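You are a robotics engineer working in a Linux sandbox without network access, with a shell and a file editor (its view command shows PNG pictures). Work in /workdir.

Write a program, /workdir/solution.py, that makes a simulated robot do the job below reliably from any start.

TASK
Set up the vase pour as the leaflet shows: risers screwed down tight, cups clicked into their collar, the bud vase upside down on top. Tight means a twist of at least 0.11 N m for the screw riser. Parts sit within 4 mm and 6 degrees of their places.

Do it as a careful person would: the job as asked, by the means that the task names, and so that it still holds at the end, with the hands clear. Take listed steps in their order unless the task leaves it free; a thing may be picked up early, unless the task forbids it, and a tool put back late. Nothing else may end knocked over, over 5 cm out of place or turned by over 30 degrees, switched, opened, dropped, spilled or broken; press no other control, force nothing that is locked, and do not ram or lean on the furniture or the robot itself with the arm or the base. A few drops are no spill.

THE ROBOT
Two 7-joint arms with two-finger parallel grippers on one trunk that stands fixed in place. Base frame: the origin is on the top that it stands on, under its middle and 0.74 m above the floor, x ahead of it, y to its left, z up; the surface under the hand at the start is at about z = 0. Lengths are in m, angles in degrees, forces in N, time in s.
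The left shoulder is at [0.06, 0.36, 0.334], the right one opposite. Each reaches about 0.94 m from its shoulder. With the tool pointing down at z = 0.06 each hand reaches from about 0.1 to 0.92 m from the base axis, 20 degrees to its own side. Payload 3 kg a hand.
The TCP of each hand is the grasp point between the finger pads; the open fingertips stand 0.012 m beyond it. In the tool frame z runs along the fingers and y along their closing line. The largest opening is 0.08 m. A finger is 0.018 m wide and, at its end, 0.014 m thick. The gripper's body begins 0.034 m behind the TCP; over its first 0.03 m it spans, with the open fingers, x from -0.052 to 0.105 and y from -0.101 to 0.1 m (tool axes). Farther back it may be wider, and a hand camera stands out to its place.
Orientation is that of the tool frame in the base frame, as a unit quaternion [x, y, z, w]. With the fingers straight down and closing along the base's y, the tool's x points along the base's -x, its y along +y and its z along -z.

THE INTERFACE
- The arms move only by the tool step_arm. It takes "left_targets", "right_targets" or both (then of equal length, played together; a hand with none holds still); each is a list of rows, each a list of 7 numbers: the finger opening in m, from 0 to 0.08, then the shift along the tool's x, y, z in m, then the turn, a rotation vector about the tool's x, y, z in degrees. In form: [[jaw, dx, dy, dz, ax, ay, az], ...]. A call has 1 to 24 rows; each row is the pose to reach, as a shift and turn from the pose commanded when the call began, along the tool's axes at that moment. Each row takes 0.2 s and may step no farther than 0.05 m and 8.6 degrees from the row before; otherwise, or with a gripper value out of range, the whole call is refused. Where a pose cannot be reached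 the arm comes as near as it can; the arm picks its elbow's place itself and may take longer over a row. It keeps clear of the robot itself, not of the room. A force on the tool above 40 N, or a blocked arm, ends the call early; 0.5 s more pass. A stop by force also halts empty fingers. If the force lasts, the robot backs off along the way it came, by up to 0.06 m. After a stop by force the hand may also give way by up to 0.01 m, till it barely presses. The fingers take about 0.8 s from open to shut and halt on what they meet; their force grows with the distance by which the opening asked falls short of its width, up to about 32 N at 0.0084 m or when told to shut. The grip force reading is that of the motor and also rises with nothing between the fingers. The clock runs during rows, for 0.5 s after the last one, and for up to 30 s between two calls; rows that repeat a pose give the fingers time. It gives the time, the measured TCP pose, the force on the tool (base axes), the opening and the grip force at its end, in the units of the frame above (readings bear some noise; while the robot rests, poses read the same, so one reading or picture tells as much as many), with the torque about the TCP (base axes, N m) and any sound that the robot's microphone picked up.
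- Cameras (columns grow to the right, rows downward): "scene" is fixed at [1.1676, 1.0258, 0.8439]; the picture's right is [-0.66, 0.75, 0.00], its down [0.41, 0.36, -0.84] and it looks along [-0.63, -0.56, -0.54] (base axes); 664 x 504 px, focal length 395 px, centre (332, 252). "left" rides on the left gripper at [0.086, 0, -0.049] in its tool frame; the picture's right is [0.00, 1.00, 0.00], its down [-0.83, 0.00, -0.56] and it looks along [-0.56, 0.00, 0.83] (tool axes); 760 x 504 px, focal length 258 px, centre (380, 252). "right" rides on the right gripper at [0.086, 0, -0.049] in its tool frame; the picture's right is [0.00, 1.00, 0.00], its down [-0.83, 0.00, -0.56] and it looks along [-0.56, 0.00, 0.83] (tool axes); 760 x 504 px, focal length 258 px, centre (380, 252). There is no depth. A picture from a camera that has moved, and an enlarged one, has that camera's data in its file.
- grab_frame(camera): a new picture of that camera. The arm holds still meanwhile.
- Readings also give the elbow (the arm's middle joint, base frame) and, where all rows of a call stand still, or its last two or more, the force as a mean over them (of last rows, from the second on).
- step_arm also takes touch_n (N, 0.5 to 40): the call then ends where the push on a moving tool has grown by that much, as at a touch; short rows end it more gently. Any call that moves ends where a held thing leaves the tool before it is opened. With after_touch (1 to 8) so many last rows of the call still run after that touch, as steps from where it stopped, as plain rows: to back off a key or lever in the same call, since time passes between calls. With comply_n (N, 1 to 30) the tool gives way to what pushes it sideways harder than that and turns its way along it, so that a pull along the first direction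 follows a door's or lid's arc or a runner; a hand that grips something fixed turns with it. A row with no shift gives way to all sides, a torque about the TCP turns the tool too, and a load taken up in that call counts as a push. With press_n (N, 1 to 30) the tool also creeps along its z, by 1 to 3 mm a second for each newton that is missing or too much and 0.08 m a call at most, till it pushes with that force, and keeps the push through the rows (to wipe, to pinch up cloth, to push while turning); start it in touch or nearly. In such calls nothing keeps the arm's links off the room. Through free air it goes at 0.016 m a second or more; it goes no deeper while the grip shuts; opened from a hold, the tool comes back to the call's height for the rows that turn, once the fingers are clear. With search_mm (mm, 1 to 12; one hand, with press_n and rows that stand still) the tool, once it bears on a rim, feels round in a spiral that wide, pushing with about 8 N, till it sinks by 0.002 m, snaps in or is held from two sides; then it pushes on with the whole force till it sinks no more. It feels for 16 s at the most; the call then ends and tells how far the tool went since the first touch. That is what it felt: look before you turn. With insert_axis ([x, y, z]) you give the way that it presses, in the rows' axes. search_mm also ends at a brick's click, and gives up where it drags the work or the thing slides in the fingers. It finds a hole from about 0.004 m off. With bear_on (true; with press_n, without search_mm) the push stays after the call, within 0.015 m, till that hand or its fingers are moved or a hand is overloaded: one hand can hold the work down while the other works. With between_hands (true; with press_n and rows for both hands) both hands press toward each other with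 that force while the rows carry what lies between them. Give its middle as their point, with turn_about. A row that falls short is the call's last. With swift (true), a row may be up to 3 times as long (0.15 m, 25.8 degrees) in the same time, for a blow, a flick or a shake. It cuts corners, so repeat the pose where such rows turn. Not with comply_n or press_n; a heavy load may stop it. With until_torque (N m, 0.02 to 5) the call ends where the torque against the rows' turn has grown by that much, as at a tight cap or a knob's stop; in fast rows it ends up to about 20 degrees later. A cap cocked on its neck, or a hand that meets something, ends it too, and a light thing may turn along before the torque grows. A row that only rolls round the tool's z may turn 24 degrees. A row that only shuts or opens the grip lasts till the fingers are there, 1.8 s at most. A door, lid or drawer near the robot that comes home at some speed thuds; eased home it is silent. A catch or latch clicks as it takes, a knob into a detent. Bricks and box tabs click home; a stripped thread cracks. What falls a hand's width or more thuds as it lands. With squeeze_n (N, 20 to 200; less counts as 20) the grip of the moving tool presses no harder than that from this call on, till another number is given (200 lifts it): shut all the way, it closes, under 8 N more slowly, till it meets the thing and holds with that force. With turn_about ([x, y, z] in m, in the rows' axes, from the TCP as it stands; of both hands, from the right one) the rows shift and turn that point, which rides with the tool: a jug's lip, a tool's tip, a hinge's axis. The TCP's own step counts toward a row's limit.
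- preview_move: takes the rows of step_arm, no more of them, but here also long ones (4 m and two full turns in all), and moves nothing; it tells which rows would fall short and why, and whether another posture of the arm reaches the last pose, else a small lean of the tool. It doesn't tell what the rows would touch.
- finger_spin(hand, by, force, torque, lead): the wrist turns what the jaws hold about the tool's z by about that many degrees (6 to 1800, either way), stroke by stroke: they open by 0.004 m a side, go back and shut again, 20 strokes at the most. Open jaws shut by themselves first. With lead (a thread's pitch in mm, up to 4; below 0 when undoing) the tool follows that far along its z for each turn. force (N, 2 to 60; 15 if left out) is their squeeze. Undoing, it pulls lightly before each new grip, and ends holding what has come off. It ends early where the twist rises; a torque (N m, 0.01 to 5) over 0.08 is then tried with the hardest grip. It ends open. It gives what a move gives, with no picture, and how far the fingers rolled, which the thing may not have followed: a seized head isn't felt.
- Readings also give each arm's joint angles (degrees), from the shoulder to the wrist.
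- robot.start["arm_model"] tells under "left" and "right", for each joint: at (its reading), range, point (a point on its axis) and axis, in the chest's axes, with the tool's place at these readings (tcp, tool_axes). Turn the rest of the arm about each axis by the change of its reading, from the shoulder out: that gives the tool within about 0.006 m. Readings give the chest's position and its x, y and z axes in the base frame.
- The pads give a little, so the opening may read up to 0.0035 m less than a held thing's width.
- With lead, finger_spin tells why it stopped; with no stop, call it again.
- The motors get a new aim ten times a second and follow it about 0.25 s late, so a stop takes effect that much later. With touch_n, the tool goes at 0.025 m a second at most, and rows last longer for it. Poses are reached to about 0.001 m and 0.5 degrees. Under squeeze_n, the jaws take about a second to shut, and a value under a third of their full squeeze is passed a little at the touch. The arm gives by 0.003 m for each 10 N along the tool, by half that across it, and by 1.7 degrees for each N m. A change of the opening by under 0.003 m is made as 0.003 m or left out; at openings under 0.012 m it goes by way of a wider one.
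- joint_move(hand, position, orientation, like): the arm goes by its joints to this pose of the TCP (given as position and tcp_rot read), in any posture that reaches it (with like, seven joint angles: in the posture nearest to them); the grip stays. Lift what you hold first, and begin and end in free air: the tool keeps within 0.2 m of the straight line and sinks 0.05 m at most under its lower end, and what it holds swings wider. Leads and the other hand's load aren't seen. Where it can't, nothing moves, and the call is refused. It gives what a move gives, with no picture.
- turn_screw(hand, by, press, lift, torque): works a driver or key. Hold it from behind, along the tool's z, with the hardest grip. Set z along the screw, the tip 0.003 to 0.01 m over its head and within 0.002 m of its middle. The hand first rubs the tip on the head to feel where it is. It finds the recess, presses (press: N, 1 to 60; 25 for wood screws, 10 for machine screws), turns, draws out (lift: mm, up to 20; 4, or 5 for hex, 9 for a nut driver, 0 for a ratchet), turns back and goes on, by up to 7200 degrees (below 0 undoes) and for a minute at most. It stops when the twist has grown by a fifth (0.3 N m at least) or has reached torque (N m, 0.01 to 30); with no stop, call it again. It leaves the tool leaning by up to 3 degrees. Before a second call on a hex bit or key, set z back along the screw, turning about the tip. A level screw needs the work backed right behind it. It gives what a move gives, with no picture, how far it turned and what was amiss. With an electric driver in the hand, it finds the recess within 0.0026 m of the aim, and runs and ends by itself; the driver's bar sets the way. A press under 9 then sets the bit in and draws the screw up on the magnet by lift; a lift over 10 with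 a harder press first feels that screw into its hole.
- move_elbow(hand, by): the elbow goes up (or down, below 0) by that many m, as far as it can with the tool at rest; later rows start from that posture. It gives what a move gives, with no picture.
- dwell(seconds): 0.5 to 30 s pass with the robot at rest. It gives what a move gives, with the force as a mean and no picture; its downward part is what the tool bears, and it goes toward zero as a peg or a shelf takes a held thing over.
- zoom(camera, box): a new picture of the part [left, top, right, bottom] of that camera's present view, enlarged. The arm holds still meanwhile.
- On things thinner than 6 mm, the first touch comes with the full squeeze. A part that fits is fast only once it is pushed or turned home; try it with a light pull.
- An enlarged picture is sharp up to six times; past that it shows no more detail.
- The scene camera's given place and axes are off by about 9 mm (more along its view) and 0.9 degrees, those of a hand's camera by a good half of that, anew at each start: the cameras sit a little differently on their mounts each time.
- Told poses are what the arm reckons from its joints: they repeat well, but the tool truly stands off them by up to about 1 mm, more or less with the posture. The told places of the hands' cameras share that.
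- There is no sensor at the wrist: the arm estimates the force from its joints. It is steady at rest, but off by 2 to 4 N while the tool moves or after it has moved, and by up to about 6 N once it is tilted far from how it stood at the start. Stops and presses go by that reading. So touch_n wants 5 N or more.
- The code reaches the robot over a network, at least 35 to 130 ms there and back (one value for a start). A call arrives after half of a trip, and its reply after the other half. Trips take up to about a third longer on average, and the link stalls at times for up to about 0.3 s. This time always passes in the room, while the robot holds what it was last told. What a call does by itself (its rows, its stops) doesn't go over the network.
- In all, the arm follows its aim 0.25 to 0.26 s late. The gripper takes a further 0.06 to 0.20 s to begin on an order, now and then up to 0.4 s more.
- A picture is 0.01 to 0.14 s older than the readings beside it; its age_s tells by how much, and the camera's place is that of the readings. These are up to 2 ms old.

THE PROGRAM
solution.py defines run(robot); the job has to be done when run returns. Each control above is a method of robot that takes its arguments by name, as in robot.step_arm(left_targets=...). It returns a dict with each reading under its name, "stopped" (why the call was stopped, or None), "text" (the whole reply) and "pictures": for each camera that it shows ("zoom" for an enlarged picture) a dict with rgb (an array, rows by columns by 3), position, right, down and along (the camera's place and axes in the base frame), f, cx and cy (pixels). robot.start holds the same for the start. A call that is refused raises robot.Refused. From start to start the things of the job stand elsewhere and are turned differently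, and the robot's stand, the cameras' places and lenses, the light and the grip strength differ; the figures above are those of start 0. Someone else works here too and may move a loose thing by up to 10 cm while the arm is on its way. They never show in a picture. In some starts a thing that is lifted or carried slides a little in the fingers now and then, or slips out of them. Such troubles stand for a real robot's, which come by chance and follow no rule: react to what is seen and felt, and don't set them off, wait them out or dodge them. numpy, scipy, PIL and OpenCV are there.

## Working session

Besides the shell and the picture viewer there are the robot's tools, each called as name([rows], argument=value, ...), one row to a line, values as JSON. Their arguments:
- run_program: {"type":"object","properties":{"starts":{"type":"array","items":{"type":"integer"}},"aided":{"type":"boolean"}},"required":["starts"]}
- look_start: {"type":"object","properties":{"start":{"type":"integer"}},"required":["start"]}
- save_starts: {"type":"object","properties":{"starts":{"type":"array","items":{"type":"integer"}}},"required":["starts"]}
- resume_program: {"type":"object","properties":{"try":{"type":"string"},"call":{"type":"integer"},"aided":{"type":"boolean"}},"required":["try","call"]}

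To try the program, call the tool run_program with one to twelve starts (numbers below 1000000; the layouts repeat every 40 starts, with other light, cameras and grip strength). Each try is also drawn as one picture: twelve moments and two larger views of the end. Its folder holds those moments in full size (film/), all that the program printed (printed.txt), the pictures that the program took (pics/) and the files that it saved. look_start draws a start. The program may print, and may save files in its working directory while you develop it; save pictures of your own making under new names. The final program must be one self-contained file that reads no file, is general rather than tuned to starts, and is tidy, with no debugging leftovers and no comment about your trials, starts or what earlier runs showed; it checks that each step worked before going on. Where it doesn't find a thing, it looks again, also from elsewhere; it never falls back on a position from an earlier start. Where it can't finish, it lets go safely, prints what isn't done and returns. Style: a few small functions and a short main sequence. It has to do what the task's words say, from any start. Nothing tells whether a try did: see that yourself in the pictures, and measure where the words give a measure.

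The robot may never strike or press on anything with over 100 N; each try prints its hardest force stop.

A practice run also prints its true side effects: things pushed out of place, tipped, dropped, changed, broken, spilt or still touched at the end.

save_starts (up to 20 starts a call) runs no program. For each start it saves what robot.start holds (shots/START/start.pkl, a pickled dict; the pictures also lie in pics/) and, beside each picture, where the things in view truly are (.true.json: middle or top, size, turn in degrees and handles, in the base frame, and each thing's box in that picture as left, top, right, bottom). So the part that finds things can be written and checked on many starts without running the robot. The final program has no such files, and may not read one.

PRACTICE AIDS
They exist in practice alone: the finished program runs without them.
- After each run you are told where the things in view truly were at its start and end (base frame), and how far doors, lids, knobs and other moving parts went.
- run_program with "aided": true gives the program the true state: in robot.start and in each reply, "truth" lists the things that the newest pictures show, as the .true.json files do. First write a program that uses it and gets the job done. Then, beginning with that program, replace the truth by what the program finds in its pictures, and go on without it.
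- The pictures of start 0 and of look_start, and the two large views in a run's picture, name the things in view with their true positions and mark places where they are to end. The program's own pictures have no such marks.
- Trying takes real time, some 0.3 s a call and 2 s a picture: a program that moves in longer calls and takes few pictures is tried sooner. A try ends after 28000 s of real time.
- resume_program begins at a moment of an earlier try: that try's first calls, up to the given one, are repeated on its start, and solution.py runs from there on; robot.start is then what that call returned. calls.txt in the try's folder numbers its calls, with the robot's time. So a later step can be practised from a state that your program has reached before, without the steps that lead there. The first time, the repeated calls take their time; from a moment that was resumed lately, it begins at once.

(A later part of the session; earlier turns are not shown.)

```bash
cd /workdir && cat build.py ed.py lg.sh mock.py mall.sh pv.py hv.py few.py; ls runs; ls runs/017*
```

```text
# usage: build.py final | build.py [first last [statefile]] [skip=..]
import sys,glob,base64,subprocess
src=''.join(open(f).read() for f in sorted(glob.glob('/workdir/src/[a-w]_*.py')))
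a=[x for x in sys.argv[1:] if '=' not in x]; o=dict(x.split('=') for x in sys.argv[1:] if '=' in x)
if a[:1]!=['final']:
    first,last=(int(a[0]),int(a[1])) if a else (0,99)
    state=base64.b64encode(open(a[2],'rb').read()).decode() if len(a)>2 else ''
    src+=open('/workdir/src/x_dev.py').read()+f"FIRST, LAST, SKIP, STATE = {first}, {last}, [{o.get('skip','')}], {state!r}\n"
    if 'extra' in o: src+=open(o['extra']).read()
open('/workdir/solution.py','w').write(src)
subprocess.run('cd /tmp; python3 /workdir/lint.py /workdir/solution.py',shell=True)
def sub(fn,*pairs):
    import glob
    f=glob.glob(f'/workdir/src/{fn}_*.py')[0]; s=open(f).read()
    for a,b in zip(pairs[::2],pairs[1::2]):
        assert s.count(a)==1,(fn,s.count(a),a[:60])
        s=s.replace(a,b)
    open(f,'w').write(s)
def cut(fn,start,end,new):
    import glob
    f=glob.glob(f'/workdir/src/{fn}_*.py')[0]; s=open(f).read()
    assert s.count(start)==1,(fn,s.count(start),start)
    a=s.index(start); b=s.index(end,a+1) if end else len(s)
    open(f,'w').write(s[:a]+new+s[b:])
# lg.sh dir from to [width] : compact log between calls
awk -F'|' -v a=$2 -v b=$3 '$1+0>=a && $1+0<=b' runs/$1/log.txt | grep -v "joint_move\|^     " | sed "s/the force on the tool changed by as much as was asked; the commanded pose now lies on the row.*/touch/; s/stopped in row/STOP/; s/ (right hand)//; s/ (left hand)//; s/    step_arm/ s/" | cut -c1-${4:-170}
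import sys,pickle,time,os,glob,types,traceback
m=types.ModuleType('sol'); sys.modules['sol']=m; G=m.__dict__
for f in sorted(glob.glob('/workdir/src/[a-w]_*.py')): exec(compile(open(f).read(),f,'exec'),G)
globals().update({k:v for k,v in G.items() if not k.startswith('__')})
from dev import data
KINDS={k.name:k for k in(RISER,SLIM,WIDE,COLLAR,VASE,LEVEL,CANVAS,PAN,BOARD,LEAFLET)}
NAMES={'screw riser':RISER,'slim cup':SLIM,'wide cup':WIDE,'cup collar':COLLAR,'bud vase':VASE,'pocket level':LEVEL,'white canvas':CANVAS}
def get_scene(s):
    fn=f'cache/scene{s}.pkl'
    if os.path.exists(fn): return pickle.load(open(fn,'rb'))
    out,truth,start=data(s); F=pickle.load(open(f'cache/fix{s}.pkl','rb'))
    sides=[[View.of(p,OPEN,*F[sd]) for sd,tag,p in out if sd==side and (tag=='sur' or (s<12 and tag=='cal' and False))] for side in('right','left')]
    sc=Scene()
    map_room(sc,sides[0]+sides[1],[View.of(p,OPEN,*F[sd]) for sd,tag,p in out if tag=='cal'])
    found=[]; find_parts(sc,sides,found)
    for t in truth:
        k=NAMES.get(t['name'])
        if k and not any(f.kind is k and np.linalg.norm(f.middle-t['centre'])<0.008 for f in found):
            print(s,'from truth',t['name'],t['centre'],t['tilt'])
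            if k is VASE: found=[f for f in found if f.kind is not k]
            found.append(Thing(k,pose(t['centre'],axes(turn(Z,t['yaw']-90)@turn(Y,t['tilt'])@Z))))
    for f in found:
        if abs(f.axis[2])>0.99: f.T=pose(f.middle,axes(Z*f.axis[2],f.T[:3,0]))
    sc.loose=found
    pickle.dump(sc,open(fn,'wb')); return pickle.load(open(fn,'rb'))
class Refused(Exception): pass
class Robot:
    Refused=Refused
    def __init__(s,start):
        s.start=start; s.K={k:Chain(start,k) for k in('left','right')}; s.q={k:np.radians(start[k+'_joint angles']) for k in s.K}; s.w={k:0.08 for k in s.K}; s.t=0; s.n=0; s.pics=0
        s.start=dict(start,**s.reply())
    def T(s,k): return s.K[k].forward(s.q[k][None])[0][0]
    def reply(s,**kw):
        r={'stopped':None,'text':'','clock':s.t}
        for k in s.K:
            T=s.T(k); r.update({k+'_position':T[:3,3],k+'_tcp_rot':Rotation.from_matrix(T[:3,:3]).as_quat(),k+'_joint angles':np.degrees(s.q[k]),k+'_width':s.w[k],k+'_force':[0,0,0],k+'_mean force':[0,0,0],k+'_wrist_torque':[0,0,0]})
        return dict(r,**kw)
    def step_arm(s,left_targets=None,right_targets=None,**kw):
        for k,rows in(('left',left_targets),('right',right_targets)):
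            if rows:
                assert len(rows)<=24
                T0=s.T(k); P=[T0@pose(r[1:4],Rotation.from_rotvec(r[4:],degrees=True).as_matrix()) for r in rows]
                for A,B in zip([T0]+P,P):
                    assert np.linalg.norm((A-B)[:3,3])<=0.05 and Rotation.from_matrix(A[:3,:3].T@B[:3,:3]).magnitude()<=np.radians(8.6)
                    q,ok=s.K[k].solve(s.q[k][None],B,12); s.q[k]=q[0]
                    if not ok[0] or s.K[k].room(q[0])<0: print('   !! row not reached',k,s.K[k].room(q[0]))
                jaw=rows[-1][0]
                if jaw==0 and s.w[k]>0.062 or jaw==0 and not s.arms[k].held:
                    T=s.T(k); ys=np.arange(0.045,0,-0.0002); w=0
                    for th in s.scene.loose:
                        d=th.distance(apply(T,ys[:,None,None]*Y+np.outer((-0.006,0.003,0.012),Z))).min(1)
                        if (d<0).any(): w=max(w,2*ys[(d<0).argmax()])
                    if not s.arms[k].held: s.w[k]=w
                elif jaw>0: s.w[k]=jaw
                n=len(rows)
        s.t+=0.6+0.2*n; s.n+=1; return s.reply()
    def joint_move(s,hand,position,orientation,like):
        q,ok=s.K[hand].solve(np.radians(like)[None],pose(position,Rotation.from_quat(orientation).as_matrix()),12); assert ok[0]
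        s.q[hand]=q[0]; s.t+=2.2; s.n+=1; return s.reply()
    def finger_spin(s,hand,**kw):
        s.t+=165; s.w[hand]=0.055
        th=min(s.scene.loose,key=lambda t:np.linalg.norm(t.middle-s.T(hand)[:3,3])); pass
        return s.reply(text='twist',stopped='the twist at the wrist rose',**{'fingers rolled':2100})
    def dwell(s,seconds): s.t+=seconds; return s.reply()
def trial(s,verbose=False):
    sc0=get_scene(s); _,_,start=data(s); R=Robot(start); R.arms={}
    def survey(arms,scene):
        for a in arms: R.arms[a.side]=a
        R.scene=scene
        if not scene.pan:
            scene.__dict__.update(sc0.__dict__)
            for t in [*scene.loose,scene.pan,*scene.boards]: t.kind=KINDS[t.kind.name]
    G['survey']=survey
    def look(self): R.pics+=1; return None
    G['Arm'].look=look; G['vacated']=lambda *a:False; G['sight_held']=lambda *a:0; G['follow_pan']=lambda *a:None
    G['refit']=lambda th,v,d=None:(th,1); G['touch_top0']=G.get('touch_top0',G['touch_top']); G['touch_top']=lambda arm,th,top:(arm.move(come_over(arm,th,top+FINGERTIP,0.023)),arm.T[2,3]-FINGERTIP)[1]; G['clamp_force']=lambda arms:-np.linalg.norm((arms[0].T-arms[1].T)[:3,3])*700; G['vial_up']=lambda *a:True
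    if 'pc0' not in G: G['pc0']=G['plan_carry']
    def pc(arms,c,p):
        t=time.time(); r=G['pc0'](arms,c,p); print('   carry',r[1],'turn %.0f'%wrap(bearing(r[0][:3,0])-bearing(c.T[:3,0])),[(np.round((c.T@g)[:2,3],2).tolist(),round(angle(g[:3,2],-Z)),'out' if g[2,0]<0 else 'in') for g,_ in r[2]],'t %.0f'%(time.time()-t)); return r
    G['plan_carry']=pc
    if verbose:
        if 'pp0' not in G: G['pp0']=G['plan_pick']
        def pp(arm,thing,grips,goals,depth):
            t=time.time(); r=G['pp0'](arm,thing,grips,goals,depth); T=r[1]@r[0]
            print('   pick',arm.side,thing.kind.name,np.round(thing.middle,3),'tilt %.0f'%angle(thing.axis,Z),'tool tilt %.0f'%angle(T[:3,2],-Z),'cam z %.2f'%T[2,0],'pitch %.0f'%angle(r[0][:3,2],-Z),'t %.1f'%(time.time()-t)); return r
        G['plan_pick']=pp
    t=time.time(); G['run'](R); print(s,'sim %.0f s, calls %d, pics %d, cpu %.0f'%(R.t,R.n,R.pics,time.time()-t),'built',len(R.scene.built),flush=True)
if __name__=='__main__':
    for s in [a for a in sys.argv[1:] if a!='-v']:
        try: trial(int(s),'-v' in sys.argv)
        except Exception: traceback.print_exc()
(python3 mock.py 0 2 4 6 8 10 12 14 16 $1 > o1.txt 2>&1 &  python3 mock.py 1 3 5 7 9 11 13 15 $1 > o2.txt 2>&1; wait); cat o1.txt o2.txt | uniq -c | cut -c5-200
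# helpers: views from a run's saved pictures
from dev import *
load('a','b','c','d','e','f','g','h','i','j','k')
import json
from PIL import Image
exec('def draw'+open('tv.py').read().split('def draw')[1])
KINDS={k.name:k for k in(RISER,SLIM,WIDE,COLLAR,VASE,LEVEL,CANVAS,PAN,BOARD,LEAFLET)}
def state(d): return pickle.load(open(sorted(glob.glob(d+'/state_*'),key=lambda f:int(f.split('call')[-1][:-4]))[0],'rb'))
def pics(d): return sorted((f for f in glob.glob(d+'/pics/*_*.png') if 'scene' not in f and '/000_' not in f),key=lambda f:int(f.split('/')[-1].split('_')[0]))
def view(f,st,jaw=0.08):
    j=json.load(open(f[:-4]+'.json')); j=j.get('camera',j) if isinstance(j.get('camera'),dict) else j
    j['rgb']=np.array(Image.open(f).convert('RGB')); return View.of(j,jaw,*st['cam'][1 if 'left' in f else 0])
def world(d,step,s):
    st=pickle.load(open(glob.glob(f'{d}/state_{step}_*')[0],'rb')); sc=Scene(); sc.pan,sc.desk=Thing(PAN,st['pan']),st['desk']
    for k in('fixed','boards','built','loose'): setattr(sc,k,[Thing(KINDS[n],T) if n in KINDS else cuboid((0,0,0),2*h,T) for n,T,h in st[k]])
    class R: start=pickle.load(open(f'shots/{s}/start.pkl','rb'))
    arms=[Arm(R,k,sc) for k in('right','left')]; arms[0].other,arms[1].other=arms[::-1]
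    return arms,sc
from pv import *
def unraw(r): return View(cv2.imdecode(r['rgb'],1),r['told'],r['f'],r['middle'],r['jaw'],r['fix'],r['gain'])
def helds(pat):
    R=[]
    for f in sorted(glob.glob(f'runs/{pat}/held_*.pkl')):
        h=pickle.load(open(f,'rb')); h['view']=unraw(h['view']); h['kind']=KINDS[h['kind']]; h['name']=f[5:].replace('_start','s').replace('/held_',':')[:-4]; R.append(h)
    return R
def sheet(ims,cols):
    while len(ims)%cols: ims.append(ims[0]*0)
    Image.fromarray(np.vstack([np.hstack(ims[i:i+cols]) for i in range(0,len(ims),cols)])).save('m.png')
if __name__=='__main__':
    ims=[]
    for h in helds(sys.argv[1]):
        if h['kind'] is RISER and len(sys.argv)<3: continue
        v=h['view']; im=v.rgb.copy(); draw(v,Thing(h['kind'],h['tool']@h['held']),im); im=im[164:504,210:550].copy(); cv2.putText(im,h['name'],(2,14),0,0.5,(255,255,0)); ims.append(im)
    sheet(ims,5)
TRIES = 3
002_start0
003_start0
003_start1
003_start2
004_start0
004_start1
004_start2
004_start3
005_start2
006_start3
007_start1
007_start4
007_start9
008_start1
008_start4
008_start9
009_start9
010_start9
011_start9
012_start0
012_start1
012_start10
012_start11
012_start2
012_start3
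012_start4
012_start5
012_start6
012_start7
012_start8
012_start9
013_start12
013_start13
013_start14
013_start15
013_start16
013_start17
013_start18
013_start19
014_start12
014_start13
014_start14
014_start15
014_start16
015_start0
015_start14
016_start0
016_start14
017_start0
017_start1
017_start12
017_start14
runs/017_start0:
calls.txt
film
film.png
held_054.pkl
held_109.pkl
held_169.pkl
held_194.pkl
held_228.pkl
held_252.pkl
log.txt
pics
printed.txt
solution.py
state_0_call39.pkl
state_1_call153.pkl
state_2_call211.pkl
state_3_call297.pkl

runs/017_start1:
calls.txt
film
film.png
held_057.pkl
held_093.pkl
held_126.pkl
held_151.pkl
held_185.pkl
held_209.pkl
held_296.pkl
held_322.pkl
held_350.pkl
held_391.pkl
held_428.pkl
held_453.pkl
held_502.pkl
held_545.pkl
log.txt
pics
printed.txt
solution.py
state_0_call39.pkl
state_10_call556.pkl
state_1_call74.pkl
state_2_call110.pkl
state_3_call169.pkl
state_4_call227.pkl
state_5_call282.pkl
state_6_call306.pkl
state_7_call331.pkl
state_8_call375.pkl
state_9_call478.pkl

runs/017_start12:
calls.txt
film
film.png
held_057.pkl
held_094.pkl
held_151.pkl
log.txt
pics
printed.txt
solution.py
state_0_call39.pkl
state_1_call170.pkl

runs/017_start14:
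calls.txt
film
film.png
held_055.pkl
held_082.pkl
held_117.pkl
held_141.pkl
held_174.pkl
held_201.pkl
held_234.pkl
held_258.pkl
held_346.pkl
held_371.pkl
held_387.pkl
held_418.pkl
held_459.pkl
held_483.pkl
held_533.pkl
held_574.pkl
log.txt
pics
printed.txt
solution.py
state_0_call39.pkl
state_10_call588.pkl
state_1_call101.pkl
state_2_call158.pkl
state_3_call218.pkl
state_4_call277.pkl
state_5_call332.pkl
state_6_call356.pkl
state_7_call396.pkl
state_8_call443.pkl
state_9_call508.pkl
```

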